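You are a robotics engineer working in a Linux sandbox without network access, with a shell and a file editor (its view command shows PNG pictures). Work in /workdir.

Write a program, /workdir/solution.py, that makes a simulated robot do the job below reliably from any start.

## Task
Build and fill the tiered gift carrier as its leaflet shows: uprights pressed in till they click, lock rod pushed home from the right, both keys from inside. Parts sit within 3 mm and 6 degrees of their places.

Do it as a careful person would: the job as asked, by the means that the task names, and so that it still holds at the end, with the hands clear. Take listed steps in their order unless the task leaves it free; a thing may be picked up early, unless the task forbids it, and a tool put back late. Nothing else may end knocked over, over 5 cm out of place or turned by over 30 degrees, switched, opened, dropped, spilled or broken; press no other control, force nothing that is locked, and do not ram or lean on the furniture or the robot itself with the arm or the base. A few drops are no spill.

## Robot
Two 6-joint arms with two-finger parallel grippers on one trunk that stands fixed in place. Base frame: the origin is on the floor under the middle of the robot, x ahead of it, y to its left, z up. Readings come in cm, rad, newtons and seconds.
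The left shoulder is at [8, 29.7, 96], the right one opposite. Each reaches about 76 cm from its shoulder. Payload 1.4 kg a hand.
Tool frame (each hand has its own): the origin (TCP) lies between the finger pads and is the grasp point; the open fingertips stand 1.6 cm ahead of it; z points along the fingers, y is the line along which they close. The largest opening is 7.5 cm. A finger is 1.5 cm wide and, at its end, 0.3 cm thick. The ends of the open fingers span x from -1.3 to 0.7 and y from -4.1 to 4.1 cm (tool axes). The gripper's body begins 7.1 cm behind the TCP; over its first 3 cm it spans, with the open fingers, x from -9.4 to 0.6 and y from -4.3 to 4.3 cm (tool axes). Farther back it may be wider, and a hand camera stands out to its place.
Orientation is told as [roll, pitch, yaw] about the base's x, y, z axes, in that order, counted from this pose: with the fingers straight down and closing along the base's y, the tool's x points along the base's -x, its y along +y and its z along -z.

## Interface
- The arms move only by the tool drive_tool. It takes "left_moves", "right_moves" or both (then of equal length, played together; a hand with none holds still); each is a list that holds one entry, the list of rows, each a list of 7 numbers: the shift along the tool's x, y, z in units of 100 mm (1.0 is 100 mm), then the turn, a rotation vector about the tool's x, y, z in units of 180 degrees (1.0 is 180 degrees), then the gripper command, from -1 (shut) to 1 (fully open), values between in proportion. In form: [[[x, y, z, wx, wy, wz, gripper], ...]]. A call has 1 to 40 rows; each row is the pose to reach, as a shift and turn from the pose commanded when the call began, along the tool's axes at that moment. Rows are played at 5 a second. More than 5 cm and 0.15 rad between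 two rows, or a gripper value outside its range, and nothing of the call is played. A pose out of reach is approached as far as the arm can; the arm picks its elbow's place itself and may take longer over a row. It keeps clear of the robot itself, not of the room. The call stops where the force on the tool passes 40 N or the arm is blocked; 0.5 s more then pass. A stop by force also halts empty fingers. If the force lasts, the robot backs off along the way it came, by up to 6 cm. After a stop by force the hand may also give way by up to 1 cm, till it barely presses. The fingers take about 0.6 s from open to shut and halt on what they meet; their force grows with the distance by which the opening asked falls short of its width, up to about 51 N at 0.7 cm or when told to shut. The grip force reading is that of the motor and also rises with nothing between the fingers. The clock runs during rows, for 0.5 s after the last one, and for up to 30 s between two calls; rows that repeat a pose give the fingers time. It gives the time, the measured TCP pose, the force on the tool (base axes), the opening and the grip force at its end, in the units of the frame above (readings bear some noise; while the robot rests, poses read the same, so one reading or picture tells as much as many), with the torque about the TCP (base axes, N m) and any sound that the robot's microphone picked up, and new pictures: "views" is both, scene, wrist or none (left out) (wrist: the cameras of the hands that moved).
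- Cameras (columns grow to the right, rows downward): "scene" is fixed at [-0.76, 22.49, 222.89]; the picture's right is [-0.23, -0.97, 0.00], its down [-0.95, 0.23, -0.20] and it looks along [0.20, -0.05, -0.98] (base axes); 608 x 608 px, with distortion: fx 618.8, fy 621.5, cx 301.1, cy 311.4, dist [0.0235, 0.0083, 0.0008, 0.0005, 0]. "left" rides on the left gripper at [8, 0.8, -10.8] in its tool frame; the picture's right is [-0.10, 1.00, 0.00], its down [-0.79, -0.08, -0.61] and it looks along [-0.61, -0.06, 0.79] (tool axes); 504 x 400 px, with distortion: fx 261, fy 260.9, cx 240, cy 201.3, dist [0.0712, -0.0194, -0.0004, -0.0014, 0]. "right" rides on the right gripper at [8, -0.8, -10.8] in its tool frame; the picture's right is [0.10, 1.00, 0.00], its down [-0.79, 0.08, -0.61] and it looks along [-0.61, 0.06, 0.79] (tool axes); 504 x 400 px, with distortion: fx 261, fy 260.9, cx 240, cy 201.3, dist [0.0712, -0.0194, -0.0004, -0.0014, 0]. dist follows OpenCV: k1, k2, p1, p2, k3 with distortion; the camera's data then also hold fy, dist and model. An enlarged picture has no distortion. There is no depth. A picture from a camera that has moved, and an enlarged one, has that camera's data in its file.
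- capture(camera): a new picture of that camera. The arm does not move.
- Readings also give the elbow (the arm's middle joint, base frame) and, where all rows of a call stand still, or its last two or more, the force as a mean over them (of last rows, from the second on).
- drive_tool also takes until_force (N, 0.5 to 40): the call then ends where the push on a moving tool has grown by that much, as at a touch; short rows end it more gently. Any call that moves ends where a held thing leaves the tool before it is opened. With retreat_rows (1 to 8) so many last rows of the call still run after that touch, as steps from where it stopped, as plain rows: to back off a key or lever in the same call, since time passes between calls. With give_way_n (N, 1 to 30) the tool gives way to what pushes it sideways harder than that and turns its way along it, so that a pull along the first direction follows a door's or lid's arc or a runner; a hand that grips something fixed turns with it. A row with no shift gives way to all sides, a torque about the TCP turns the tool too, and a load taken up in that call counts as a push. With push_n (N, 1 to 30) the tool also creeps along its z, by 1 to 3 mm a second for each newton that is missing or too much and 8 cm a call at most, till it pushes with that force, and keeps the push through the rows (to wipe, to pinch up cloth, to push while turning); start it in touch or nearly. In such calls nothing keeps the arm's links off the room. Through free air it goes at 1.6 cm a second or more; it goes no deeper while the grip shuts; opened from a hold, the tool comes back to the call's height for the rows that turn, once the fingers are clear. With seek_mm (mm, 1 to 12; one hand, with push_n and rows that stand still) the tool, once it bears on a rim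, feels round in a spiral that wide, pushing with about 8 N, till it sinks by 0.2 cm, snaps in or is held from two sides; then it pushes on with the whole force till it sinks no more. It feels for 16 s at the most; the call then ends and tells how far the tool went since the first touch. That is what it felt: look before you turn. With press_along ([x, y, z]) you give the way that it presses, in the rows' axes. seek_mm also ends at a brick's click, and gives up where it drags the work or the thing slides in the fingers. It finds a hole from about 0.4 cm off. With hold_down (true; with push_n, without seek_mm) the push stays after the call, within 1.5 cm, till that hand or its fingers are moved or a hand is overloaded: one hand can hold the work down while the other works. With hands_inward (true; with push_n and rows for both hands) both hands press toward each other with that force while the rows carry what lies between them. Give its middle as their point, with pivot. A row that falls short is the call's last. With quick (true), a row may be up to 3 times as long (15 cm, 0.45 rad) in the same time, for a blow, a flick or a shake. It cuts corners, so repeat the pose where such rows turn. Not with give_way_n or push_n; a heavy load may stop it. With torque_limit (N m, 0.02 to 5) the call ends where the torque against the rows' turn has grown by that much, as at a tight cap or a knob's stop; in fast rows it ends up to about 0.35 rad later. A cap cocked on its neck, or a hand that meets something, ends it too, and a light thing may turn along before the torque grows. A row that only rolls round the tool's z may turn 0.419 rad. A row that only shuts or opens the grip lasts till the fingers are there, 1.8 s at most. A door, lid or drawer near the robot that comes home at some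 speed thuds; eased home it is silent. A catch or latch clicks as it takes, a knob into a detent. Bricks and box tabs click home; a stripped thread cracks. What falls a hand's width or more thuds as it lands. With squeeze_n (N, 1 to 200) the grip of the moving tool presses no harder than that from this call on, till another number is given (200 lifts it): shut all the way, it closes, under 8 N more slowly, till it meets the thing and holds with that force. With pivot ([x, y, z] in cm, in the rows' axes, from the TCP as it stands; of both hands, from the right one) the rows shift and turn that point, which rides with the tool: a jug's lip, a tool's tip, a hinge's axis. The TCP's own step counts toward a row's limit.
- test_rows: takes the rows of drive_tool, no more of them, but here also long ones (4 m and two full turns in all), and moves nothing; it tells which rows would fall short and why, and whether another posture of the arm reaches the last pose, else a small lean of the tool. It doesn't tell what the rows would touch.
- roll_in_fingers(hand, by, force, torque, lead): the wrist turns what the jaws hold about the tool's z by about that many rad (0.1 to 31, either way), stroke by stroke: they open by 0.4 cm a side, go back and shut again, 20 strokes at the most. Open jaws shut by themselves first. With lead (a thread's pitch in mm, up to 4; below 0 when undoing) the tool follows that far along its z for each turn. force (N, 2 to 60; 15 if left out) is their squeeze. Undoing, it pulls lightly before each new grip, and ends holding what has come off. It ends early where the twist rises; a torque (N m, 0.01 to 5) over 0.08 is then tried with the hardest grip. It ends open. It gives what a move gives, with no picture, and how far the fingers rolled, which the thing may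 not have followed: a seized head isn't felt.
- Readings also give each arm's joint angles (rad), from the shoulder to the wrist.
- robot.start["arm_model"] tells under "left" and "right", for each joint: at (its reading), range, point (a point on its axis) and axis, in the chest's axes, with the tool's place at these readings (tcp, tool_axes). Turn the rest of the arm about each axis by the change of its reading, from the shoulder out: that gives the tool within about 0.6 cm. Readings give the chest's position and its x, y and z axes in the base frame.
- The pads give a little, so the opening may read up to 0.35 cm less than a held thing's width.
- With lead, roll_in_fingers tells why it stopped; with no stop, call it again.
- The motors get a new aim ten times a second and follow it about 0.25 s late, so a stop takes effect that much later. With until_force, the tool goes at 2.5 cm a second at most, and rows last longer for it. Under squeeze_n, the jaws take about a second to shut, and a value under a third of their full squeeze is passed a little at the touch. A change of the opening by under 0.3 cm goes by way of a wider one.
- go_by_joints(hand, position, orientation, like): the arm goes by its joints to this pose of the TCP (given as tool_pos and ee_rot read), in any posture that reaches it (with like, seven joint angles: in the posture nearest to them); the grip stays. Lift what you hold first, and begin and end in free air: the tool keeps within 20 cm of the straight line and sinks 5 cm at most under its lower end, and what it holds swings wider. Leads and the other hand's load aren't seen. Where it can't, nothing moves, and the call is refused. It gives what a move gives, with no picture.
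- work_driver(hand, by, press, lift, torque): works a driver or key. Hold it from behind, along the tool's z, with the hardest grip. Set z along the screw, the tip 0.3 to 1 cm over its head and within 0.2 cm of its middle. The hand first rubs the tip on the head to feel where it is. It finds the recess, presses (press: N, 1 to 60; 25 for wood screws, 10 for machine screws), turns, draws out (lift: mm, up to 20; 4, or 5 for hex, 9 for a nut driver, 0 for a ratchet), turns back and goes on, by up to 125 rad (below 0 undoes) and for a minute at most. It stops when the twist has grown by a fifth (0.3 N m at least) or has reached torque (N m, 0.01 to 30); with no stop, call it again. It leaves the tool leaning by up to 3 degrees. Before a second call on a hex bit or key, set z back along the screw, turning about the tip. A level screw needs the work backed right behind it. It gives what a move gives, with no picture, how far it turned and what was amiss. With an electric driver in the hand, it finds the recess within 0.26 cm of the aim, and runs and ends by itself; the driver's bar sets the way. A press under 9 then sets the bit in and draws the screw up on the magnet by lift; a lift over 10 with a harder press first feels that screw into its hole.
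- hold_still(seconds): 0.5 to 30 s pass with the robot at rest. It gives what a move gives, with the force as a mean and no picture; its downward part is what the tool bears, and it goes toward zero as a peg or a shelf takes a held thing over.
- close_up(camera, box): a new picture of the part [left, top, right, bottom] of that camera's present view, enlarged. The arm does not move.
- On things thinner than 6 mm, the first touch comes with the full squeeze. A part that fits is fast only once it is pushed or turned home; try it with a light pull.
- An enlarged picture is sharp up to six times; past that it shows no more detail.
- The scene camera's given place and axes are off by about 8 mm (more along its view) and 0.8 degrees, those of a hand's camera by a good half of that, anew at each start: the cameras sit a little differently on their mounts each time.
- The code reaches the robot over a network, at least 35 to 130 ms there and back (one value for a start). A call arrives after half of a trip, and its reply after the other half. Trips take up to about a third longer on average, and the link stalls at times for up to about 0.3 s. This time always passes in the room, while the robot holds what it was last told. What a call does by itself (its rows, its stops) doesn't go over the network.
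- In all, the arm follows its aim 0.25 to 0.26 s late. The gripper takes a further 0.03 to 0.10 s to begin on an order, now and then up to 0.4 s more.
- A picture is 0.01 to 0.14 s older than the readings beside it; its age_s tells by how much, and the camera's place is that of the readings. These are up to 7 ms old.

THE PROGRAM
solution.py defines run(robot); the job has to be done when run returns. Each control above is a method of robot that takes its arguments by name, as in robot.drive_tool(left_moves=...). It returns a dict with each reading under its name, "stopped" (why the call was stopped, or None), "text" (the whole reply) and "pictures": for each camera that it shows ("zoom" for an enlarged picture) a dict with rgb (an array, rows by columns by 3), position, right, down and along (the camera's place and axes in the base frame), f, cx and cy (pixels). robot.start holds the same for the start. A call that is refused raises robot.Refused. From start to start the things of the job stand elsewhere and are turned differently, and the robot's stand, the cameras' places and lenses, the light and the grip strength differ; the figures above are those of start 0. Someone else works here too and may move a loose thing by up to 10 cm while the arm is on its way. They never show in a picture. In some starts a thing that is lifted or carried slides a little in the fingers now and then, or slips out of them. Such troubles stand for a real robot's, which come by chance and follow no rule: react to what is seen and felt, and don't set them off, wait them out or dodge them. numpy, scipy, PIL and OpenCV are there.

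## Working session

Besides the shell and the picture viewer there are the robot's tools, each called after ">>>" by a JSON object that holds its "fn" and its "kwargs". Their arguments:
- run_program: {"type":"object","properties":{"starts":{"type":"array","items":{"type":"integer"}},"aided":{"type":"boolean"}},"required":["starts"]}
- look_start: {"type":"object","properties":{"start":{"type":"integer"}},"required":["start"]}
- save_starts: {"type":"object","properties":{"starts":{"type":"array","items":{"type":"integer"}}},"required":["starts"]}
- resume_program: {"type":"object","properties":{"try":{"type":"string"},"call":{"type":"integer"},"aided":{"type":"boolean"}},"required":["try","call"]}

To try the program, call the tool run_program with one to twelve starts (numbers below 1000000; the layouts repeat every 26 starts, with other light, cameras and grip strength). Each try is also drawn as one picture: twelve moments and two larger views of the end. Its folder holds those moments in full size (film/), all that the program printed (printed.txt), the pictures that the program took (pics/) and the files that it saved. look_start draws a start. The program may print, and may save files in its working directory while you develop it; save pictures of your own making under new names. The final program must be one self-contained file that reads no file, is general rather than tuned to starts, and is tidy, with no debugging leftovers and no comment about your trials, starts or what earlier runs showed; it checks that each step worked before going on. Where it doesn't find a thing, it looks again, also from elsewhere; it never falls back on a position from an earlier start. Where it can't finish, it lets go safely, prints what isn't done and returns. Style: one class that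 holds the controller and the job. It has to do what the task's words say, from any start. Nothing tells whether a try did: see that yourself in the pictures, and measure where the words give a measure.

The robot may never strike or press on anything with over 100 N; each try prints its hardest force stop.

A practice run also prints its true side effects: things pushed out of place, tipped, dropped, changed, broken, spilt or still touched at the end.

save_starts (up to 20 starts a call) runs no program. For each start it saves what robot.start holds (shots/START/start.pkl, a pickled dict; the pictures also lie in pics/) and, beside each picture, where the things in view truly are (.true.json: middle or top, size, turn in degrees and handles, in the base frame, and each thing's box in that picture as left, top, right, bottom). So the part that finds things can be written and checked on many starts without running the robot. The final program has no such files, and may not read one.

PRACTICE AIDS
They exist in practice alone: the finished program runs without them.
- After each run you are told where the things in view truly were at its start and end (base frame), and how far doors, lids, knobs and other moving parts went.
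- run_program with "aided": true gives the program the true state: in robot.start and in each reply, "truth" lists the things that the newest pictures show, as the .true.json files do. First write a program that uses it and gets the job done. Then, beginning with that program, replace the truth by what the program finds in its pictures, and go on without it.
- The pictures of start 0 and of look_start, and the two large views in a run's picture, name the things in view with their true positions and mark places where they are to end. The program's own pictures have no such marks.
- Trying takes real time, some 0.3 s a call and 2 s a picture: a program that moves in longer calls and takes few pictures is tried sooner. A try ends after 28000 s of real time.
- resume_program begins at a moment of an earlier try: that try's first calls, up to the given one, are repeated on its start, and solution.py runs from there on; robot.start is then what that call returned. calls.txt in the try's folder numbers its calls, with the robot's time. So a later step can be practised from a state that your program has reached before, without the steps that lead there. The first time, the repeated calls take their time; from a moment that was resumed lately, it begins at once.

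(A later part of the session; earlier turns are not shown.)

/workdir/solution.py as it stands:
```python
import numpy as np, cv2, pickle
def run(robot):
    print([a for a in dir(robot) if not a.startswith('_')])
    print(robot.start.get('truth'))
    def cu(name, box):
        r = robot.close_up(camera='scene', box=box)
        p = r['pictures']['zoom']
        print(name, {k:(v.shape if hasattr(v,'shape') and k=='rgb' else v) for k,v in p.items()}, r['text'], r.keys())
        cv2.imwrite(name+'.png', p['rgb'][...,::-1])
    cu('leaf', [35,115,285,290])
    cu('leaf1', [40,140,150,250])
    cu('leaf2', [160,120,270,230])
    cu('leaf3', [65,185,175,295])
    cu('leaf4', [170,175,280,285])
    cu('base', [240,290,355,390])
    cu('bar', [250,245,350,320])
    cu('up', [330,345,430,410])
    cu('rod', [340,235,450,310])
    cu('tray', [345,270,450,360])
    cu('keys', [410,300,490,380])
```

View /workdir/tmp/leaf.png

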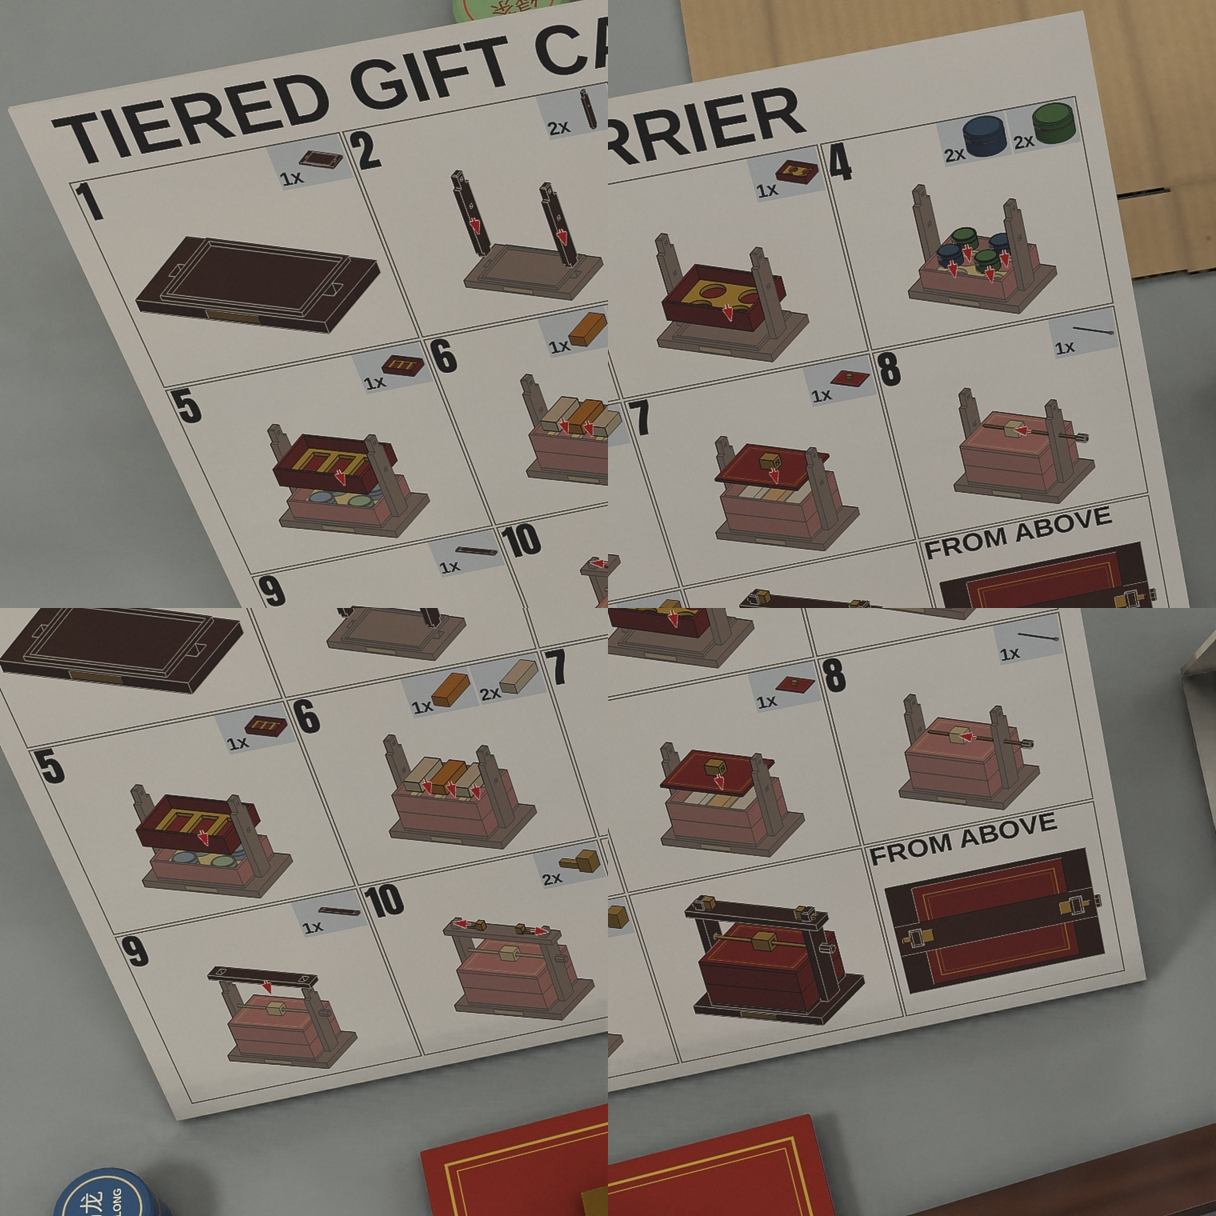

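View /workdir/tmp/parts.png

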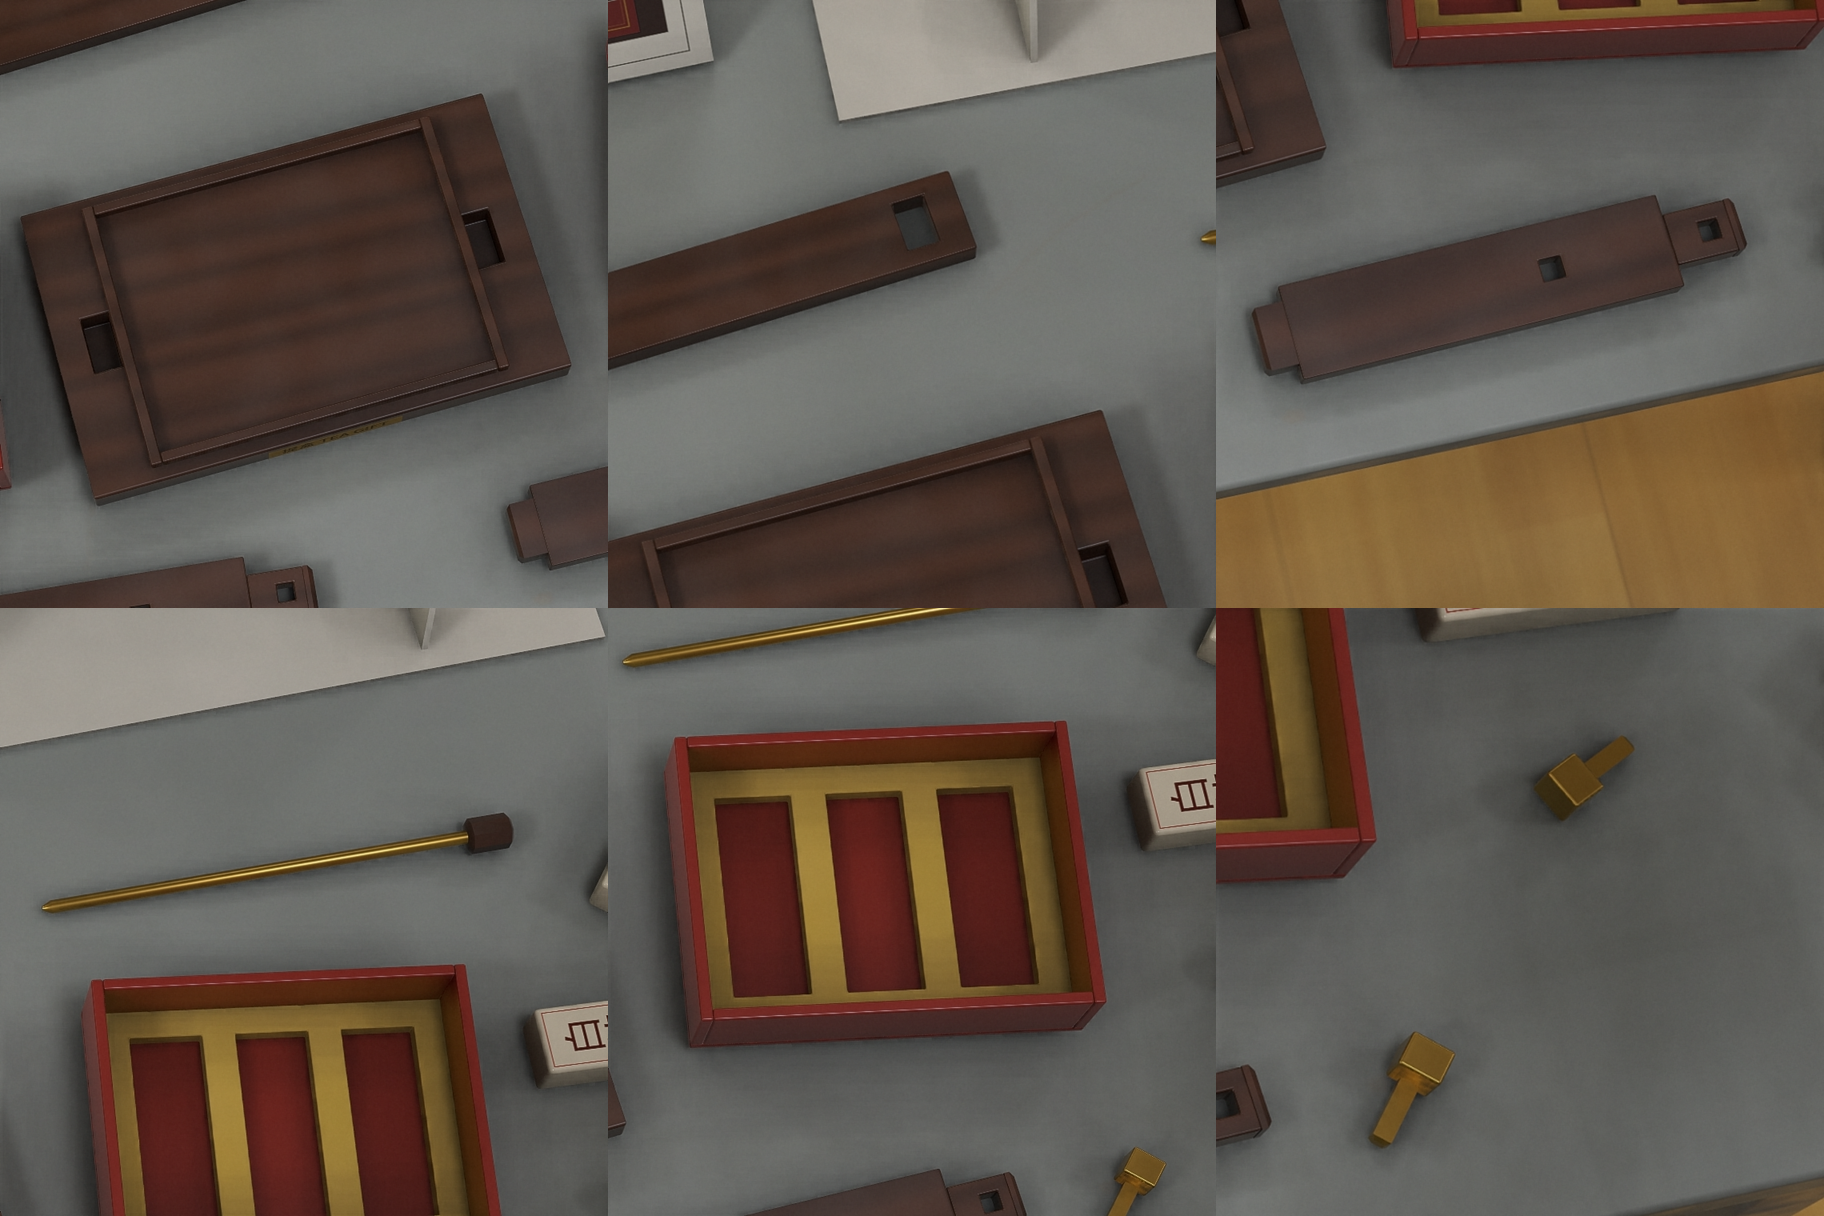

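```bash
cd /workdir; cat > tmp/lay.py <<'EOF'
import json,pickle,numpy as np
for i in range(13):
    th={}
    for c in ['scene','left','right']:
        for t in json.load(open(f'shots/{i}/pics/000_{c}.true.json'))['things']:
            th[(t['name'],tuple(t['centre']))]=t
    s=pickle.load(open(f'shots/{i}/start.pkl','rb'))
    p=s['pictures']['scene']
    print(f'--- {i} cam',np.round(p['position']),'f',p['f'],'chest',s['chest position'], 'L',s['left_tool_pos'],'R',s['right_tool_pos'], 'fL',s['pictures']['left']['f'])
    out=[]
    for (n,c),t in th.items():
        out.append(f"{n.split()[-1] if 'tray' not in n else n[:5]}({c[0]:.0f},{c[1]:.0f},{t['yaw']:.0f})"+(f"z{t['foot_top_z'][0]}" if 'base' in n else ''))
    print(' '.join(out))
EOF
python3 tmp/lay.py
```

```text
--- 0 cam [ -1.  22. 223.] f 618.8 chest [0.01, -0.01, 96.01] L [30.65, 25.07, 101.84] R [30.21, -38.55, 95.55] fL 261.0
base(39,12,-101)z74.0 round(38,35,-90) slott(41,-11,-3) tin(22,48,165) tin(42,54,21) tin(35,53,-17) tin(59,22,74) finger(35,-24,-13) finger(41,-33,-170) finger(47,-30,-7) lid(54,40,-76) rod(56,-14,-99) bar(53,13,-90) key(26,-15,-113) key(40,-22,20) upright(26,26,-86)
--- 1 cam [ 24.   8. 188.] f 532.2 chest [0.01, 0.01, 96.01] L [31.37, 11.38, 98.53] R [25.3, -47.28, 98.78] fL 261.0
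base(45,-11,-87)z74.0 round(43,13,-87) slott(46,-33,1) tin(45,30,-175) tin(40,39,-145) tin(32,14,-136) tin(65,35,-110) finger(44,-50,-156) finger(45,-60,-60) finger(52,-48,-8) lid(59,16,-82) rod(60,-37,-86) bar(60,-8,-89) key(37,-43,-28) key(29,-48,-33) upright(32,-1,-83)
--- 2 cam [  8. -14. 185.] f 535.1 chest [-0.0, -0.0, 96.01] L [29.11, 41.87, 96.12] R [31.59, -34.92, 95.59] fL 261.0
base(39,14,-96)z74.0 round(38,36,-90) slott(39,-10,-93) tin(26,60,-155) tin(39,50,65) tin(51,54,5) tin(34,60,57) finger(29,-34,101) finger(48,-5,6) finger(41,-26,-108) lid(53,38,-93) rod(55,-9,-89) bar(52,15,-104) key(27,-14,1) key(26,-22,-24) upright(26,29,-98)
--- 3 cam [  6.  18. 220.] f 719.2 chest [-0.01, -0.01, 96.0] L [30.59, 29.62, 99.16] R [27.05, -3.2, 96.03] fL 261.0
base(46,7,-94)z74.0 round(42,30,-92) slott(47,-15,-85) tin(38,50,68) tin(49,45,-30) tin(36,56,-175) tin(59,50,64) finger(39,-40,-117) finger(43,-30,16) finger(52,-30,-120) lid(58,29,-97) rod(62,-16,-93) bar(58,8,-92) key(37,-20,174) key(30,-17,64) upright(31,17,-88)
--- 4 cam [ -4.  -8. 188.] f 563.2 chest [0.01, 0.01, 95.99] L [37.09, 24.85, 96.02] R [27.67, -44.19, 95.9] fL 261.0
base(39,-1,-96)z74.0 round(38,22,-85) slott(38,-28,-83) tin(26,36,-44) tin(50,33,-32) tin(43,36,28) finger(49,-39,3) finger(35,-52,-126) finger(54,-50,154) lid(53,20,-90) rod(56,-28,-84) bar(53,-2,-85) key(25,-24,4) key(36,-41,-133) upright(26,11,-102) upright(25,-10,-90)
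--- 5 cam [ 15.  83. 196.] f 739.5 chest [-0.0, -0.0, 95.97] L [29.42, 25.85, 96.29] R [30.03, -39.38, 95.64] fL 261.0
base(40,4,-79)z74.0 round(38,26,-90) slott(42,-21,85) tin(39,47,-37) tin(30,46,-9) tin(35,38,-71) tin(46,51,-24) finger(35,-44,-73) finger(46,-37,-40) finger(28,-37,90) lid(55,26,-93) rod(56,-22,-79) bar(55,5,-87) key(39,-34,-173) key(25,-46,-153) upright(25,15,-89)
--- 6 cam [ 16.   1. 187.] f 500.2 chest [0.02, -0.01, 95.99] L [29.96, 15.05, 101.88] R [26.49, -46.2, 95.91] fL 261.0
base(48,-5,-86)z74.0 round(49,16,-92) slott(50,-29,-99) tin(60,36,-53) tin(68,41,-5) tin(43,31,171) tin(37,21,-34) finger(51,-45,-4) finger(43,-56,-57) finger(60,-49,49) lid(64,20,-86) rod(62,-32,-92) bar(64,-1,-83) key(36,-35,138) key(45,-44,-66) upright(36,6,-94)
--- 7 cam [ 14. -12. 188.] f 457.7 chest [-0.0, 0.0, 95.99] L [37.11, 22.96, 96.06] R [28.82, -42.05, 95.79] fL 261.0
base(46,-1,-92)z74.0 round(43,25,-87) slott(43,-24,-90) tin(32,42,169) tin(30,25,-65) tin(58,36,63) tin(39,42,66) finger(46,-45,-177) finger(59,-45,-49) finger(53,-33,-12) lid(59,22,-85) rod(59,-23,-100) bar(60,1,-86) key(34,-34,-97) key(35,-39,116) upright(32,10,-99)
--- 8 cam [  6.   6. 224.] f 686.1 chest [0.0, -0.0, 96.02] L [36.56, 30.74, 95.95] R [29.31, -40.87, 96.11] fL 261.0
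base(45,5,-92)z74.0 round(42,27,-90) slott(47,-24,180) tin(34,49,111) tin(45,42,-113) tin(48,54,-171) tin(60,44,-66) finger(46,-12,-67) finger(48,-43,-175) finger(36,-45,-92) lid(58,26,-90) rod(62,-23,-86) bar(60,4,-87) key(48,-35,-114) key(32,-32,161) upright(31,14,-92)
--- 9 cam [ -3. -26. 218.] f 760.7 chest [-0.02, 0.01, 96.0] L [30.24, 14.53, 96.09] R [26.03, -9.01, 101.61] fL 261.0
base(43,-4,-91)z74.0 round(43,20,-90) slott(48,-27,-91) tin(32,28,70) tin(33,39,-110) tin(40,37,-19) tin(62,41,111) finger(54,-48,0) finger(44,-40,108) finger(35,-48,109) lid(58,22,-91) rod(63,-25,-93) bar(57,-1,-78) key(37,-25,42) key(36,-35,7) upright(31,13,-85)
--- 10 cam [  1.  -2. 186.] f 480.9 chest [-0.0, -0.0, 96.0] L [29.85, 55.29, 96.09] R [27.68, -44.02, 95.87] fL 261.0
base(40,-3,-85)z74.0 round(38,23,-86) slott(43,-24,-89) tin(41,44,85) tin(39,38,171) tin(27,46,21) tin(52,39,-134) finger(34,-46,-172) finger(33,-31,-10) finger(51,-46,16) lid(53,20,-90) rod(57,-31,-96) bar(57,-4,-91) key(23,-34,-142) key(25,-39,-8) upright(27,8,-90)
--- 11 cam [ 12. -85. 142.] f 675.4 chest [0.0, 0.01, 96.01] L [34.27, 19.64, 96.07] R [31.55, -11.11, 96.05] fL 261.0
base(39,-5,-86)z74.0 round(39,18,-87) slott(46,-30,-93) tin(35,46,105) tin(49,43,-115) tin(26,27,-9) tin(40,34,101) finger(31,-34,137) finger(34,-52,94) finger(45,-50,-30) lid(53,20,-89) rod(56,-25,-86) bar(56,-1,-85) key(34,-23,-148) key(30,-43,151) upright(25,9,-96)
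--- 12 cam [  3.  34. 218.] f 679.7 chest [0.02, 0.0, 96.01] L [28.44, 27.67, 96.02] R [30.32, -39.18, 95.86] fL 261.0
base(43,9,-84)z74.0 round(43,31,-86) slott(47,-14,174) tin(48,44,-113) tin(40,56,-3) tin(56,44,-120) tin(50,57,136) finger(45,-30,99) finger(60,-36,-146) finger(47,-41,-46) lid(59,29,-90) rod(59,-18,-91) bar(59,9,-86) key(32,-19,-154) key(39,-37,166) upright(32,23,-87)
```

View /workdir/tmp/m2.png

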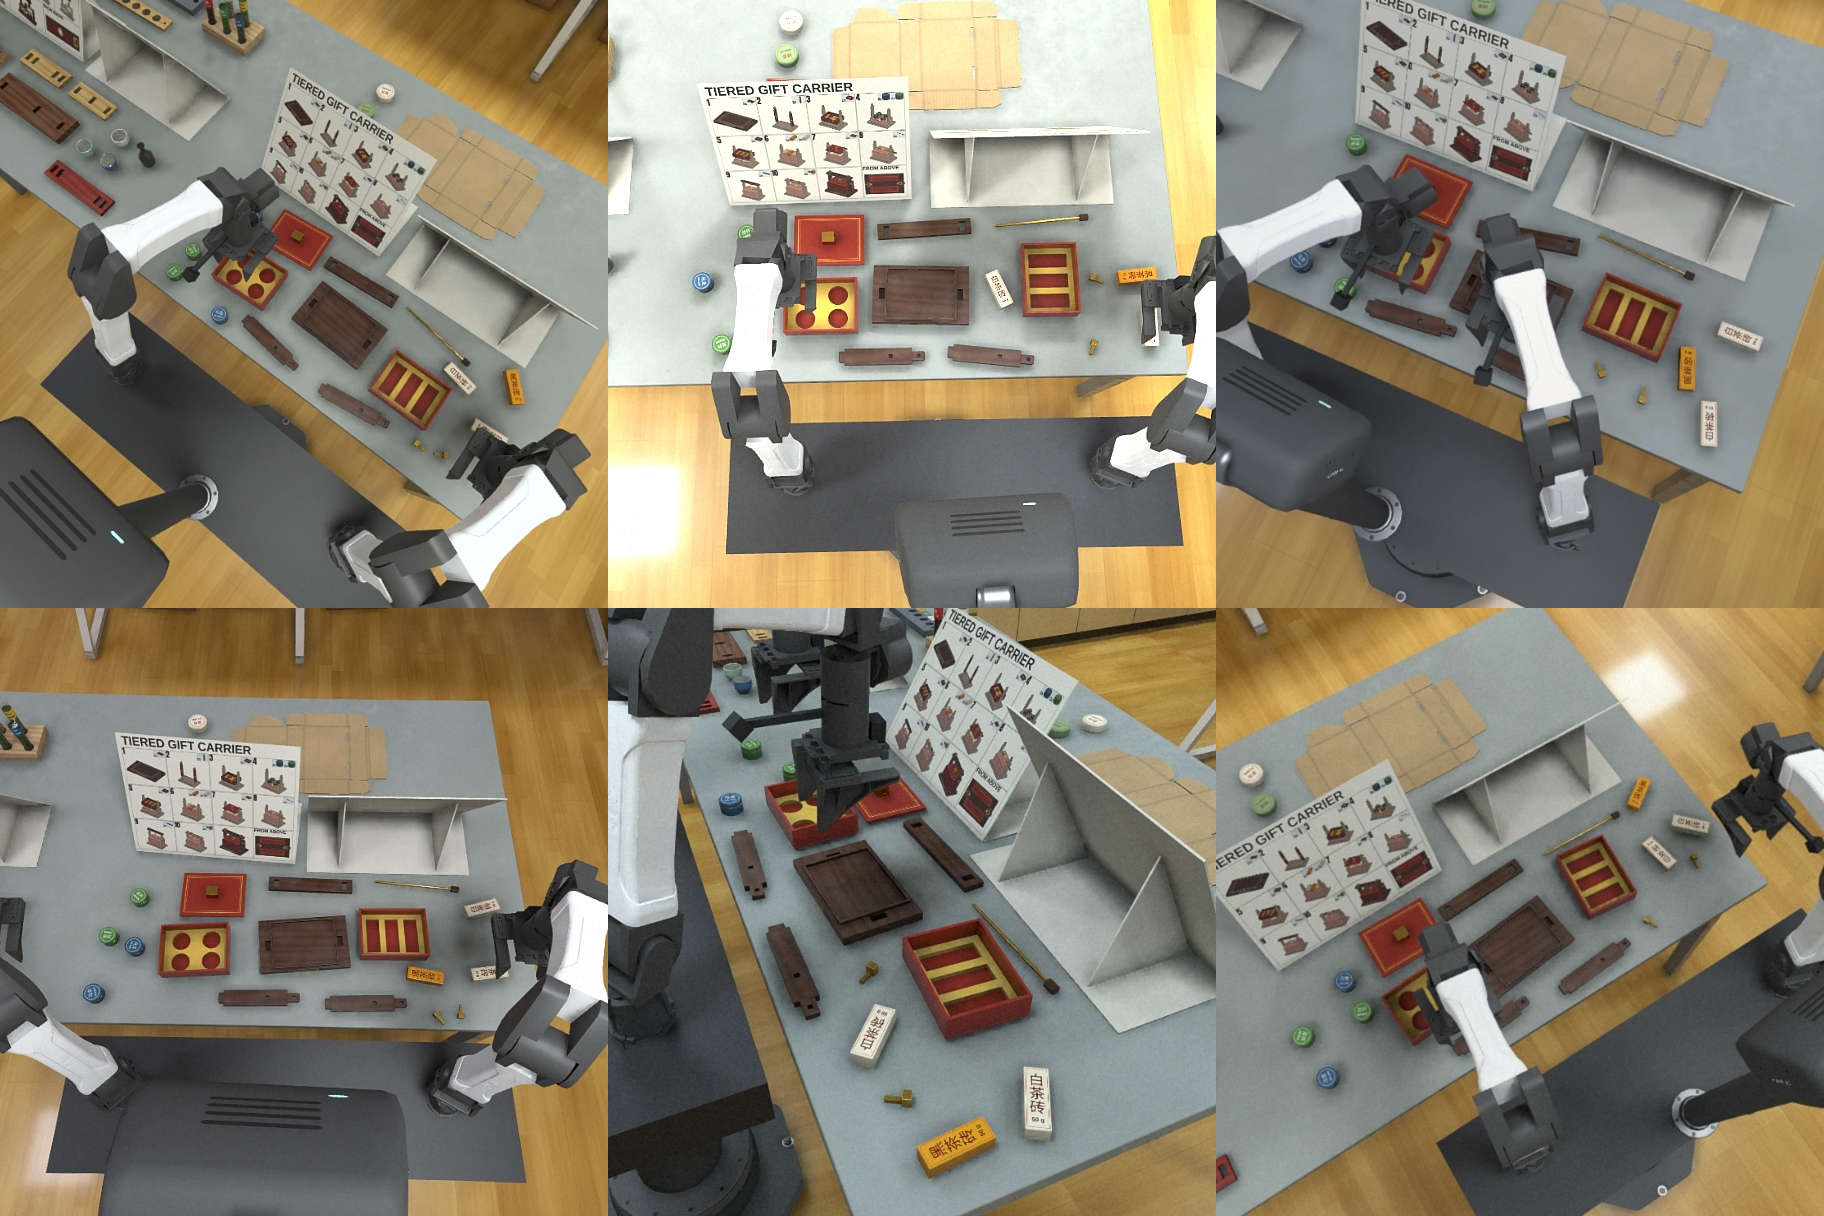

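```bash
cd /workdir; mkdir -p dev; cat > dev/base0.py <<'EOF'
import numpy as np, cv2, pickle, time, os
from scipy.spatial.transform import Rotation as Rot
R0=np.diag([-1.,1,-1])
def pose(p,R=None):
    T=np.eye(4); T[:3,3]=p
    if R is not None: T[:3,:3]=R
    return T
def eul(r,p,y): return Rot.from_euler('xyz',[r,p,y]).as_matrix()@R0
def deg(r,p,y): return eul(*np.radians([r,p,y]))
def rv(R): return Rot.from_matrix(R).as_rotvec()
def ex(w): return Rot.from_rotvec(w).as_matrix()
class X:
    def __init__(s,robot):
        s.robot=robot; s.r=robot.start; s.log=[]; s.n=0
        s.cmd={h:s.meas(h) for h in ('left','right')}; s.g={'left':1,'right':1}
    def meas(s,h): return pose(s.r[h+'_tool_pos'],eul(*s.r[h+'_ee_rot']))
    def drive(s,h,T,g=None,step=3.5,hold=0,**kw):
        C=s.cmd[h]; D=np.linalg.inv(C)@T; d=D[:3,3]; w=rv(D[:3,:3])
        if g is not None: s.g[h]=g
        n=max(1,int(np.ceil(max(np.linalg.norm(d)/step,np.linalg.norm(w)/0.12))))
        rows=[list(d*k/n/10)+list(w*k/n/np.pi)+[s.g[h]] for k in range(1,n+1)]
        rows+= [rows[-1]]*hold
        t=time.time()
        s.r=s.robot.drive_tool(**{h+'_moves':[rows]},**kw); s.cmd[h]=T.copy()
        M=s.meas(h)
        print(h,'t',s.r['time'],'n',len(rows),'err',np.round(M[:3,3]-T[:3,3],2),np.round(np.degrees(rv(M[:3,:3]@T[:3,:3].T)),1),'F',s.r[h+'_contact_force'],'q',s.r[h+'_joint angles'],s.r['stopped'],'rt %.1f'%(time.time()-t))
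        s.log.append(dict(h=h,cmd=T.copy(),r={k:v for k,v in s.r.items() if k!='pictures'}))
        return s.r
    def shot(s,cam,box=None,name=''):
        t=time.time()
        r=s.robot.capture(camera=cam) if box is None else s.robot.close_up(camera=cam,box=box)
        p=list(r['pictures'].values())[0]
        pickle.dump(dict(pic=p,r={k:v for k,v in s.r.items() if k!='pictures'},truth=r.get('truth'),cam=cam,box=box),open('s%02d_%s.pkl'%(s.n,name),'wb'))
        cv2.imwrite('s%02d_%s.png'%(s.n,name),p['rgb'][...,::-1]); s.n+=1
        print('shot',name,p['rgb'].shape,p['f'],'rt %.1f'%(time.time()-t))
        return p
EOF
cat dev/base0.py > solution.py; cat >> solution.py <<'EOF'
def run(robot):
    print(os.getcwd(), os.path.exists('/workdir/dev/base0.py'), os.cpu_count())
    x=X(robot)
    h='left'
    r=x.drive(h,pose([36,8,92],deg(0,0,0)))
    print(r['text']); print(r.keys())
    x.shot('left',None,'a'); x.shot('left',[0,0,504,400],'full'); x.shot('left',[140,100,340,300],'mid')
    for d in [(0.1,0,0)]*8+[(-0.1,0,0)]*12+[(0,0.1,0)]*8+[(0,-0.1,0)]*12+[(0,0,0.1)]*8+[(0,0,-0.1)]*12:
        T=x.cmd[h].copy(); T[:3,3]+=d; x.drive(h,T)
    x.r=robot.hold_still(seconds=3); print(x.r['text'])
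    pickle.dump(x.log,open('log.pkl','wb'))
EOF
```

```text
(no output)
```

>>> {"fn": "run_program", "kwargs": {"starts": [4]}}

```text
start 4: the program ran to its end; ended at 54 s after 65 calls; force stops 0; side effects: none; picture: runs/004_start4/film.png
truly, at the start (base frame, cm): carrier base middle [39.0, -1.0, 75.2], turned -96.0 degrees; round-welled tray middle [38.1, 22.0, 76.2], turned -85.0 degrees; slotted tray middle [37.9, -27.7, 76.2], turned -83.0 degrees; little tea tin middle [26.5, 36.2, 75.3], turned -44.0 degrees; little tea tin middle [50.4, 33.1, 75.3], turned -32.0 degrees; little tea tin middle [43.0, 36.5, 75.3], turned 28.0 degrees; wrapped tea finger middle [48.9, -39.2, 75.1], turned 3.0 degrees; wrapped tea finger middle [35.4, -52.1, 75.1], turned -126.0 degrees; wrapped tea finger middle [53.5, -49.8, 75.1], turned 154.0 degrees; carrier lid middle [53.0, 20.5, 75.7], turned -90.0 degrees; lock rod middle [55.9, -27.8, 74.5], turned -84.0 degrees; carrier handle bar middle [53.2, -2.4, 74.6], turned -85.0 degrees; brass handle key middle [24.8, -24.2, 74.8], turned 4.0 degrees; brass handle key middle [35.6, -41.1, 74.8], turned -133.0 degrees; carrier upright middle [26.3, 11.1, 74.6], turned -102.0 degrees; carrier upright middle [24.6, -10.5, 74.6], turned -90.0 degrees
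truly, at the end (base frame, cm): carrier base middle [39.0, -1.0, 75.2], turned -96.0 degrees; round-welled tray middle [38.1, 22.0, 76.2], turned -85.0 degrees; slotted tray middle [37.9, -27.7, 76.2], turned -83.0 degrees; little tea tin middle [28.7, 47.6, 75.3], turned 47.0 degrees; little tea tin middle [50.4, 33.1, 75.3], turned -32.0 degrees; little tea tin middle [43.0, 36.5, 75.3], turned 28.0 degrees; wrapped tea finger middle [48.9, -39.2, 75.1], turned 3.0 degrees; wrapped tea finger middle [35.4, -52.1, 75.1], turned -126.0 degrees; wrapped tea finger middle [53.5, -49.8, 75.1], turned 154.0 degrees; carrier lid middle [53.0, 20.5, 75.7], turned -90.0 degrees; lock rod middle [55.9, -27.8, 74.5], turned -84.0 degrees; carrier handle bar middle [53.2, -2.4, 74.6], turned -85.0 degrees; brass handle key middle [24.8, -24.2, 74.8], turned 4.0 degrees; brass handle key middle [35.6, -41.1, 74.8], turned -133.0 degrees; carrier upright middle [26.3, 11.1, 74.6], turned -102.0 degrees; carrier upright middle [24.6, -10.5, 74.6], turned -90.0 degrees
-0.2] F [-0.1, 0.0, 0.1] q [0.581, 0.539, 0.0, 1.342, 1.255, 1.569, 0.578] None rt 0.4
left t 41.9 n 1 err [ 0.1  -0.01  0.15] [-0.2 -0.2 -0.2] F [-0.9, 0.3, -1.1] q [0.581, 0.539, 0.0, 1.342, 1.255, 1.569, 0.578] None rt 0.3
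left t 42.7 n 1 err [ 0.01 -0.01  0.07] [-0.2 -0.1 -0.2] F [0.8, -0.5, 0.5] q [0.583, 0.538, 0.0, 1.351, 1.25, 1.569, 0.578] None rt 0.3
left t 43.5 n 1 err [ 0.01 -0.01  0.14] [-0.2 -0.1 -0.2] F [1.5, -0.7, 1.2] q [0.581, 0.538, 0.0, 1.353, 1.248, 1.569, 0.578] None rt 0.3
left t 44.3 n 1 err [ 0.   -0.    0.22] [-0.1  0.  -0.2] F [-0.1, 0.4, -0.2] q [0.581, 0.539, 0.0, 1.353, 1.25, 1.569, 0.578] None rt 0.3
left t 45.1 n 1 err [ 0.06 -0.03  0.28] [-0.2 -0.2 -0.2] F [0.3, 0.6, 1.3] q [0.581, 0.539, 0.0, 1.353, 1.246, 1.569, 0.578] None rt 0.3
left t 46.0 n 1 err [-0.01  0.02  0.27] [-0.1  0.  -0.2] F [0.8, 0.9, -0.4] q [0.581, 0.539, 0.0, 1.358, 1.243, 1.569, 0.578] None rt 0.7
left t 46.8 n 1 err [0.02 0.03 0.26] [-0.1 -0.1 -0.2] F [0.8, -1.2, 0.1] q [0.581, 0.539, 0.0, 1.361, 1.239, 1.569, 0.578] None rt 0.4
left t 47.6 n 1 err [ 0.07 -0.02  0.29] [-0.2 -0.2 -0.2] F [-0.5, -0.3, 0.6] q [0.581, 0.539, 0.0, 1.363, 1.236, 1.569, 0.578] None rt 0.4
left t 48.4 n 1 err [0.03 0.09 0.18] [-0.1  0.  -0.1] F [-0.3, 0.0, 0.4] q [0.579, 0.539, 0.0, 1.372, 1.229, 1.569, 0.578] None rt 0.4
left t 49.2 n 1 err [0.02 0.09 0.27] [-0.1  0.  -0.1] F [0.2, 0.6, -0.2] q [0.579, 0.539, 0.0, 1.372, 1.229, 1.569, 0.578] None rt 0.5
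left t 50.0 n 1 err [0.03 0.01 0.21] [-0.2 -0.1 -0.2] F [-0.3, 0.1, 0.8] q [0.581, 0.541, 0.0, 1.377, 1.222, 1.569, 0.579] None rt 0.5
left t 50.8 n 1 err [0.   0.06 0.05] [-0.1 -0.1 -0.1] F [0.1, 0.3, 0.6] q [0.581, 0.541, 0.0, 1.388, 1.211, 1.569, 0.578] None rt 0.5
time: 54.4
left_tool_pos: [35.57, 7.64, 91.67]
left_ee_rot: [-0.002, -0.002, -0.003]
left_contact_force: [0.5, -0.2, 0.0]
left_mean force: [0.05, 0.03, 0.06]
left_ft_torque: [0.02, 0.02, 0.01]
left_opening: 7.49
left_grasp_force: 0.0
left_joint angles: [0.581, 0.541, 0.0, 1.388, 1.211, 1.569, 0.579]
left_elbow: [19.02, 21.4, 118.59]
right_tool_pos: [27.67, -44.19, 95.9]
right_ee_rot: [-0.012, 0.011, -0.002]
right_contact_force: [-0.2, -0.5, 1.0]
right_mean force: [0.1, -0.07, -0.11]
right_ft_torque: [0.01, 0.0, -0.02]
right_opening: 7.49
right_grasp_force: 0.1
right_joint angles: [-0.49, 0.101, 0.0, 1.805, 1.241, 1.587, -0.487]
right_elbow: [10.11, -32.21, 122.31]
chest position: [0.01, 0.01, 95.99]
chest axes: [[1.0, 0.0, 0.0], [0.0, 1.0, 0.0], [0.0, 0.0, 1.0]]
```

```bash
cd /workdir; cat runs/004*/printed.txt | cut -c1-220
```

```text
/workdir/runs/004_start4 True 2
left t 1.6 n 5 err [-0.42 -0.24  0.22] [ 0.   0.1 -0.3] F [-2.2, 1.5, -0.5] q [0.579, 0.539, 0.0, 1.367, 1.237, 1.571, 0.576] None rt 1.0
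time: 1.6
left_tool_pos: [35.58, 7.76, 92.22]
left_ee_rot: [0.0, 0.002, -0.005]
left_contact_force: [-2.2, 1.5, -0.5]
left_ft_torque: [-0.01, -0.02, 0.0]
left_opening: 7.49
left_grasp_force: 0.0
left_joint angles: [0.579, 0.539, 0.0, 1.367, 1.237, 1.571, 0.576]
left_elbow: [19.01, 21.5, 118.6]
right_tool_pos: [27.67, -44.19, 95.9]
right_ee_rot: [-0.012, 0.011, -0.002]
right_contact_force: [-0.5, 0.8, -0.3]
right_ft_torque: [0.0, 0.0, -0.01]
right_opening: 7.49
right_grasp_force: 0.1
right_joint angles: [-0.49, 0.101, 0.0, 1.805, 1.241, 1.587, -0.487]
right_elbow: [10.11, -32.21, 122.31]
left joints allow a turn about the tool's z of: [2.793, -1.396]
chest position: [0.01, 0.01, 95.99]
chest axes: [[1.0, 0.0, 0.0], [0.0, 1.0, 0.0], [0.0, 0.0, 1.0]]
dict_keys(['stopped', 'text', 'time', 'left_tool_pos', 'left_ee_rot', 'left_contact_force', 'left_ft_torque', 'left_opening', 'left_grasp_force', 'left_joint angles', 'left_elbow', 'right_tool_pos', 'right_ee_rot', 'righ
shot a (400, 504, 3) 261.0 rt 0.7
shot full (396, 504, 3) 266.6 rt 0.5
shot mid (396, 504, 3) 521.0 rt 0.6
left t 2.8 n 1 err [-0.27 -0.24  0.12] [ 0.   0.  -0.2] F [-0.9, -0.1, -0.3] q [0.576, 0.548, 0.0, 1.358, 1.236, 1.571, 0.572] None rt 0.4
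left t 3.7 n 1 err [-0.18 -0.26  0.15] [-0.2 -0.1 -0.1] F [1.4, -0.4, 0.3] q [0.574, 0.55, 0.0, 1.353, 1.236, 1.569, 0.572] None rt 0.4
left t 4.5 n 1 err [-0.17 -0.13  0.12] [-0.1 -0.1 -0. ] F [-1.2, 0.2, 0.6] q [0.569, 0.552, 0.0, 1.351, 1.237, 1.569, 0.569] None rt 0.3
left t 5.3 n 1 err [-0.16 -0.12  0.14] [-0.2 -0.1 -0. ] F [-1.4, 0.2, -1.4] q [0.567, 0.555, 0.0, 1.347, 1.237, 1.569, 0.567] None rt 0.4
left t 6.1 n 1 err [-0.17 -0.11  0.07] [-0.2 -0.1 -0. ] F [-0.7, 0.5, -0.2] q [0.567, 0.557, 0.0, 1.344, 1.237, 1.569, 0.567] None rt 0.8
left t 7.0 n 1 err [-0.13 -0.12  0.11] [-0.2 -0.2 -0. ] F [-0.3, 0.1, 0.4] q [0.565, 0.56, 0.0, 1.337, 1.239, 1.569, 0.565] None rt 0.6
left t 7.8 n 1 err [-0.09 -0.13  0.09] [-0.2 -0.2 -0. ] F [-0.1, -0.3, 0.1] q [0.564, 0.565, 0.0, 1.33, 1.241, 1.569, 0.564] None rt 0.6
left t 8.6 n 1 err [ 0.03 -0.12  0.04] [-0.2 -0.2 -0. ] F [-2.4, 0.4, -1.5] q [0.56, 0.574, 0.0, 1.318, 1.244, 1.569, 0.56] None rt 0.6
left t 9.4 n 1 err [ 0.09 -0.1   0.04] [-0.2 -0.2 -0. ] F [-1.8, 1.2, -1.0] q [0.56, 0.574, 0.0, 1.319, 1.244, 1.569, 0.56] None rt 0.6
left t 10.2 n 1 err [-0.08 -0.11 -0.11] [ 0.   0.1 -0.2] F [2.2, -0.2, 1.0] q [0.564, 0.572, 0.0, 1.332, 1.241, 1.569, 0.562] None rt 0.4
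left t 11.0 n 1 err [ 0.05  0.   -0.21] [ 0.1  0.3 -0. ] F [0.8, -0.1, 0.2] q [0.56, 0.572, 0.0, 1.333, 1.241, 1.569, 0.56] None rt 0.3
left t 11.8 n 1 err [-0.03  0.04 -0.31] [ 0.2  0.4 -0.1] F [0.7, -0.8, -0.1] q [0.564, 0.569, 0.0, 1.342, 1.237, 1.569, 0.56] None rt 0.8
left t 12.7 n 1 err [-0.06  0.1  -0.3 ] [ 0.2  0.4 -0.1] F [0.9, -0.5, -0.1] q [0.564, 0.564, 0.0, 1.351, 1.236, 1.569, 0.56] None rt 0.3
left t 13.5 n 1 err [ 0.01  0.22 -0.28] [ 0.3  0.5 -0. ] F [-0.8, 0.1, -0.5] q [0.562, 0.562, 0.0, 1.354, 1.236, 1.569, 0.562] None rt 0.3
left t 14.3 n 1 err [ 0.07  0.11 -0.29] [ 0.2  0.5 -0.1] F [0.3, -0.7, 0.4] q [0.564, 0.56, 0.0, 1.354, 1.234, 1.569, 0.562] None rt 0.3
left t 15.1 n 1 err [ 0.03  0.07 -0.25] [ 0.2  0.5 -0.1] F [1.0, 0.0, 0.3] q [0.567, 0.557, 0.0, 1.36, 1.234, 1.569, 0.565] None rt 0.3
left t 15.9 n 1 err [ 0.06  0.14 -0.25] [ 0.2  0.5 -0.1] F [2.4, 0.1, 0.6] q [0.567, 0.552, 0.0, 1.368, 1.23, 1.569, 0.564] None rt 0.4
left t 16.7 n 1 err [ 0.01  0.12 -0.24] [ 0.2  0.5 -0.1] F [0.4, -0.9, 0.2] q [0.569, 0.548, 0.0, 1.372, 1.23, 1.569, 0.567] None rt 0.4
left t 17.5 n 1 err [ 0.02  0.12 -0.23] [ 0.2  0.5 -0.2] F [0.3, -0.6, 0.9] q [0.571, 0.545, 0.0, 1.377, 1.229, 1.569, 0.567] None rt 0.7
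left t 18.3 n 1 err [ 0.09  0.13 -0.12] [ 0.2  0.4 -0.2] F [0.7, -0.7, 0.1] q [0.571, 0.541, 0.0, 1.379, 1.229, 1.569, 0.567] None rt 0.3
left t 19.1 n 1 err [ 0.04  0.1  -0.11] [ 0.2  0.4 -0.1] F [0.2, -0.3, 0.2] q [0.569, 0.539, 0.0, 1.382, 1.229, 1.569, 0.567] None rt 0.4
left t 19.9 n 1 err [ 0.04  0.   -0.11] [ 0.2  0.4 -0.1] F [1.1, -0.3, 0.2] q [0.569, 0.539, 0.0, 1.382, 1.229, 1.569, 0.567] None rt 0.4
left t 20.7 n 1 err [-0.09 -0.06 -0.18] [ 0.2  0.5 -0.2] F [2.5, -0.7, 0.6] q [0.571, 0.534, 0.0, 1.393, 1.223, 1.569, 0.567] None rt 0.4
left t 21.6 n 1 err [-0.04  0.01 -0.22] [ 0.3  0.5 -0. ] F [0.6, -0.5, -0.3] q [0.565, 0.534, 0.0, 1.395, 1.223, 1.569, 0.565] None rt 0.4
left t 22.4 n 1 err [-0.05 -0.04 -0.23] [ 0.3  0.5 -0. ] F [0.9, -0.3, 1.0] q [0.565, 0.532, 0.0, 1.398, 1.222, 1.569, 0.565] None rt 0.3
left t 23.2 n 1 err [-0.06 -0.1  -0.24] [ 0.3  0.5 -0. ] F [0.7, -1.2, 0.1] q [0.564, 0.531, 0.0, 1.4, 1.222, 1.569, 0.564] None rt 0.7
left t 24.0 n 1 err [-0.01  0.03 -0.2 ] [ 0.2  0.5 -0. ] F [0.9, -0.4, -0.7] q [0.559, 0.527, 0.0, 1.405, 1.22, 1.569, 0.56] None rt 0.4
left t 24.8 n 1 err [ 0.03  0.04 -0.08] [ 0.1  0.3 -0. ] F [0.9, -0.1, 0.2] q [0.555, 0.522, 0.0, 1.405, 1.22, 1.569, 0.557] None rt 0.3
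left t 25.6 n 1 err [-0.02  0.12 -0.13] [ 0.2  0.5 -0. ] F [-1.7, 1.2, 0.0] q [0.557, 0.524, 0.0, 1.405, 1.222, 1.569, 0.557] None rt 0.4
left t 26.4 n 1 err [-0.04  0.08 -0.1 ] [ 0.1  0.3 -0.1] F [-1.2, 0.4, 0.2] q [0.56, 0.524, 0.0, 1.405, 1.22, 1.569, 0.559] None rt 0.5
left t 27.2 n 1 err [-0.02  0.09 -0.08] [ 0.1  0.2 -0.1] F [-0.7, 0.4, 1.1] q [0.562, 0.524, 0.0, 1.403, 1.218, 1.569, 0.56] None rt 0.4
left t 28.0 n 1 err [0.06 0.14 0.07] [ 0.   0.1 -0.1] F [-0.8, 0.7, -0.1] q [0.562, 0.524, 0.0, 1.398, 1.22, 1.569, 0.56] None rt 0.4
left t 28.8 n 1 err [0.07 0.03 0.11] [-0.2 -0.1 -0.1] F [-0.8, 0.5, -0.2] q [0.565, 0.525, 0.0, 1.393, 1.22, 1.569, 0.564] None rt 0.8
left t 29.6 n 1 err [0.02 0.   0.12] [-0.2 -0.1 -0.2] F [-1.1, 0.3, -0.8] q [0.569, 0.525, 0.0, 1.393, 1.22, 1.569, 0.567] None rt 0.3
left t 30.5 n 1 err [0.03 0.1  0.12] [-0.2 -0.1 -0.2] F [-0.1, 0.9, 0.8] q [0.569, 0.525, 0.0, 1.393, 1.22, 1.569, 0.567] None rt 0.4
left t 31.3 n 1 err [-0.06  0.07  0.18] [-0.2 -0.1 -0.2] F [-1.6, 1.5, 0.4] q [0.572, 0.525, 0.0, 1.391, 1.222, 1.569, 0.571] None rt 0.3
left t 32.1 n 1 err [-0.06  0.18  0.18] [-0.2 -0.1 -0.2] F [-0.7, 1.6, -0.5] q [0.572, 0.525, 0.0, 1.389, 1.222, 1.569, 0.571] None rt 0.3
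left t 32.9 n 1 err [-0.05  0.16  0.13] [-0.2 -0.1 -0.2] F [-2.0, 1.2, -0.1] q [0.576, 0.529, 0.0, 1.386, 1.223, 1.569, 0.572] None rt 0.5
left t 33.7 n 1 err [-0.01  0.13  0.17] [-0.2 -0.2 -0.2] F [-1.2, -0.2, 0.2] q [0.578, 0.532, 0.0, 1.381, 1.225, 1.569, 0.574] None rt 0.3
left t 34.5 n 1 err [0.   0.22 0.11] [-0.2 -0.1 -0.2] F [-0.6, -0.3, -0.1] q [0.578, 0.534, 0.0, 1.381, 1.225, 1.569, 0.574] None rt 0.7
left t 35.3 n 1 err [-0.03  0.1   0.1 ] [-0.2 -0.1 -0.2] F [-0.4, 0.4, 0.1] q [0.581, 0.536, 0.0, 1.372, 1.23, 1.569, 0.576] None rt 0.4
left t 36.1 n 1 err [0.08 0.09 0.09] [-0.2 -0.2 -0.2] F [-0.8, 0.5, -0.3] q [0.579, 0.538, 0.0, 1.367, 1.232, 1.569, 0.576] None rt 0.3
left t 37.0 n 1 err [0.   0.08 0.08] [-0.1  0.  -0.2] F [-1.8, 2.4, -0.4] q [0.581, 0.538, 0.0, 1.361, 1.239, 1.569, 0.578] None rt 0.4
left t 37.8 n 1 err [0.07 0.06 0.07] [-0.2 -0.2 -0.2] F [-0.2, 0.9, -0.2] q [0.579, 0.538, 0.0, 1.36, 1.239, 1.569, 0.576] None rt 0.4
left t 38.6 n 1 err [-0.01  0.1  -0.01] [-0.1  0.  -0.2] F [0.2, 0.9, 0.0] q [0.579, 0.538, 0.0, 1.36, 1.244, 1.569, 0.578] None rt 0.3
left t 39.4 n 1 err [0.05 0.07 0.09] [-0.1 -0.1 -0.2] F [-1.0, 0.1, -0.8] q [0.581, 0.538, 0.0, 1.351, 1.251, 1.569, 0.578] None rt 0.3
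left t 40.2 n 1 err [ 0.11 -0.03  0.15] [-0.3 -0.3 -0.2] F [-0.1, 0.2, 0.6] q [0.581, 0.538, 0.0, 1.342, 1.255, 1.569, 0.578] None rt 0.7
left t 41.1 n 1 err [ 0.1  -0.    0.05] [-0.2 -0.2 -0.2] F [-0.1, 0.0, 0.1] q [0.581, 0.539, 0.0, 1.342, 1.255, 1.569, 0.578] None rt 0.4
left t 41.9 n 1 err [ 0.1  -0.01  0.15] [-0.2 -0.2 -0.2] F [-0.9, 0.3, -1.1] q [0.581, 0.539, 0.0, 1.342, 1.255, 1.569, 0.578] None rt 0.3
left t 42.7 n 1 err [ 0.01 -0.01  0.07] [-0.2 -0.1 -0.2] F [0.8, -0.5, 0.5] q [0.583, 0.538, 0.0, 1.351, 1.25, 1.569, 0.578] None rt 0.3
left t 43.5 n 1 err [ 0.01 -0.01  0.14] [-0.2 -0.1 -0.2] F [1.5, -0.7, 1.2] q [0.581, 0.538, 0.0, 1.353, 1.248, 1.569, 0.578] None rt 0.3
left t 44.3 n 1 err [ 0.   -0.    0.22] [-0.1  0.  -0.2] F [-0.1, 0.4, -0.2] q [0.581, 0.539, 0.0, 1.353, 1.25, 1.569, 0.578] None rt 0.3
left t 45.1 n 1 err [ 0.06 -0.03  0.28] [-0.2 -0.2 -0.2] F [0.3, 0.6, 1.3] q [0.581, 0.539, 0.0, 1.353, 1.246, 1.569, 0.578] None rt 0.3
left t 46.0 n 1 err [-0.01  0.02  0.27] [-0.1  0.  -0.2] F [0.8, 0.9, -0.4] q [0.581, 0.539, 0.0, 1.358, 1.243, 1.569, 0.578] None rt 0.7
left t 46.8 n 1 err [0.02 0.03 0.26] [-0.1 -0.1 -0.2] F [0.8, -1.2, 0.1] q [0.581, 0.539, 0.0, 1.361, 1.239, 1.569, 0.578] None rt 0.4
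left t 47.6 n 1 err [ 0.07 -0.02  0.29] [-0.2 -0.2 -0.2] F [-0.5, -0.3, 0.6] q [0.581, 0.539, 0.0, 1.363, 1.236, 1.569, 0.578] None rt 0.4
left t 48.4 n 1 err [0.03 0.09 0.18] [-0.1  0.  -0.1] F [-0.3, 0.0, 0.4] q [0.579, 0.539, 0.0, 1.372, 1.229, 1.569, 0.578] None rt 0.4
left t 49.2 n 1 err [0.02 0.09 0.27] [-0.1  0.  -0.1] F [0.2, 0.6, -0.2] q [0.579, 0.539, 0.0, 1.372, 1.229, 1.569, 0.578] None rt 0.5
left t 50.0 n 1 err [0.03 0.01 0.21] [-0.2 -0.1 -0.2] F [-0.3, 0.1, 0.8] q [0.581, 0.541, 0.0, 1.377, 1.222, 1.569, 0.579] None rt 0.5
left t 50.8 n 1 err [0.   0.06 0.05] [-0.1 -0.1 -0.1] F [0.1, 0.3, 0.6] q [0.581, 0.541, 0.0, 1.388, 1.211, 1.569, 0.578] None rt 0.5
time: 54.4
left_tool_pos: [35.57, 7.64, 91.67]
left_ee_rot: [-0.002, -0.002, -0.003]
left_contact_force: [0.5, -0.2, 0.0]
left_mean force: [0.05, 0.03, 0.06]
left_ft_torque: [0.02, 0.02, 0.01]
left_opening: 7.49
left_grasp_force: 0.0
left_joint angles: [0.581, 0.541, 0.0, 1.388, 1.211, 1.569, 0.579]
left_elbow: [19.02, 21.4, 118.59]
right_tool_pos: [27.67, -44.19, 95.9]
right_ee_rot: [-0.012, 0.011, -0.002]
right_contact_force: [-0.2, -0.5, 1.0]
right_mean force: [0.1, -0.07, -0.11]
right_ft_torque: [0.01, 0.0, -0.02]
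right_opening: 7.49
right_grasp_force: 0.1
right_joint angles: [-0.49, 0.101, 0.0, 1.805, 1.241, 1.587, -0.487]
right_elbow: [10.11, -32.21, 122.31]
chest position: [0.01, 0.01, 95.99]
chest axes: [[1.0, 0.0, 0.0], [0.0, 1.0, 0.0], [0.0, 0.0, 1.0]]
```

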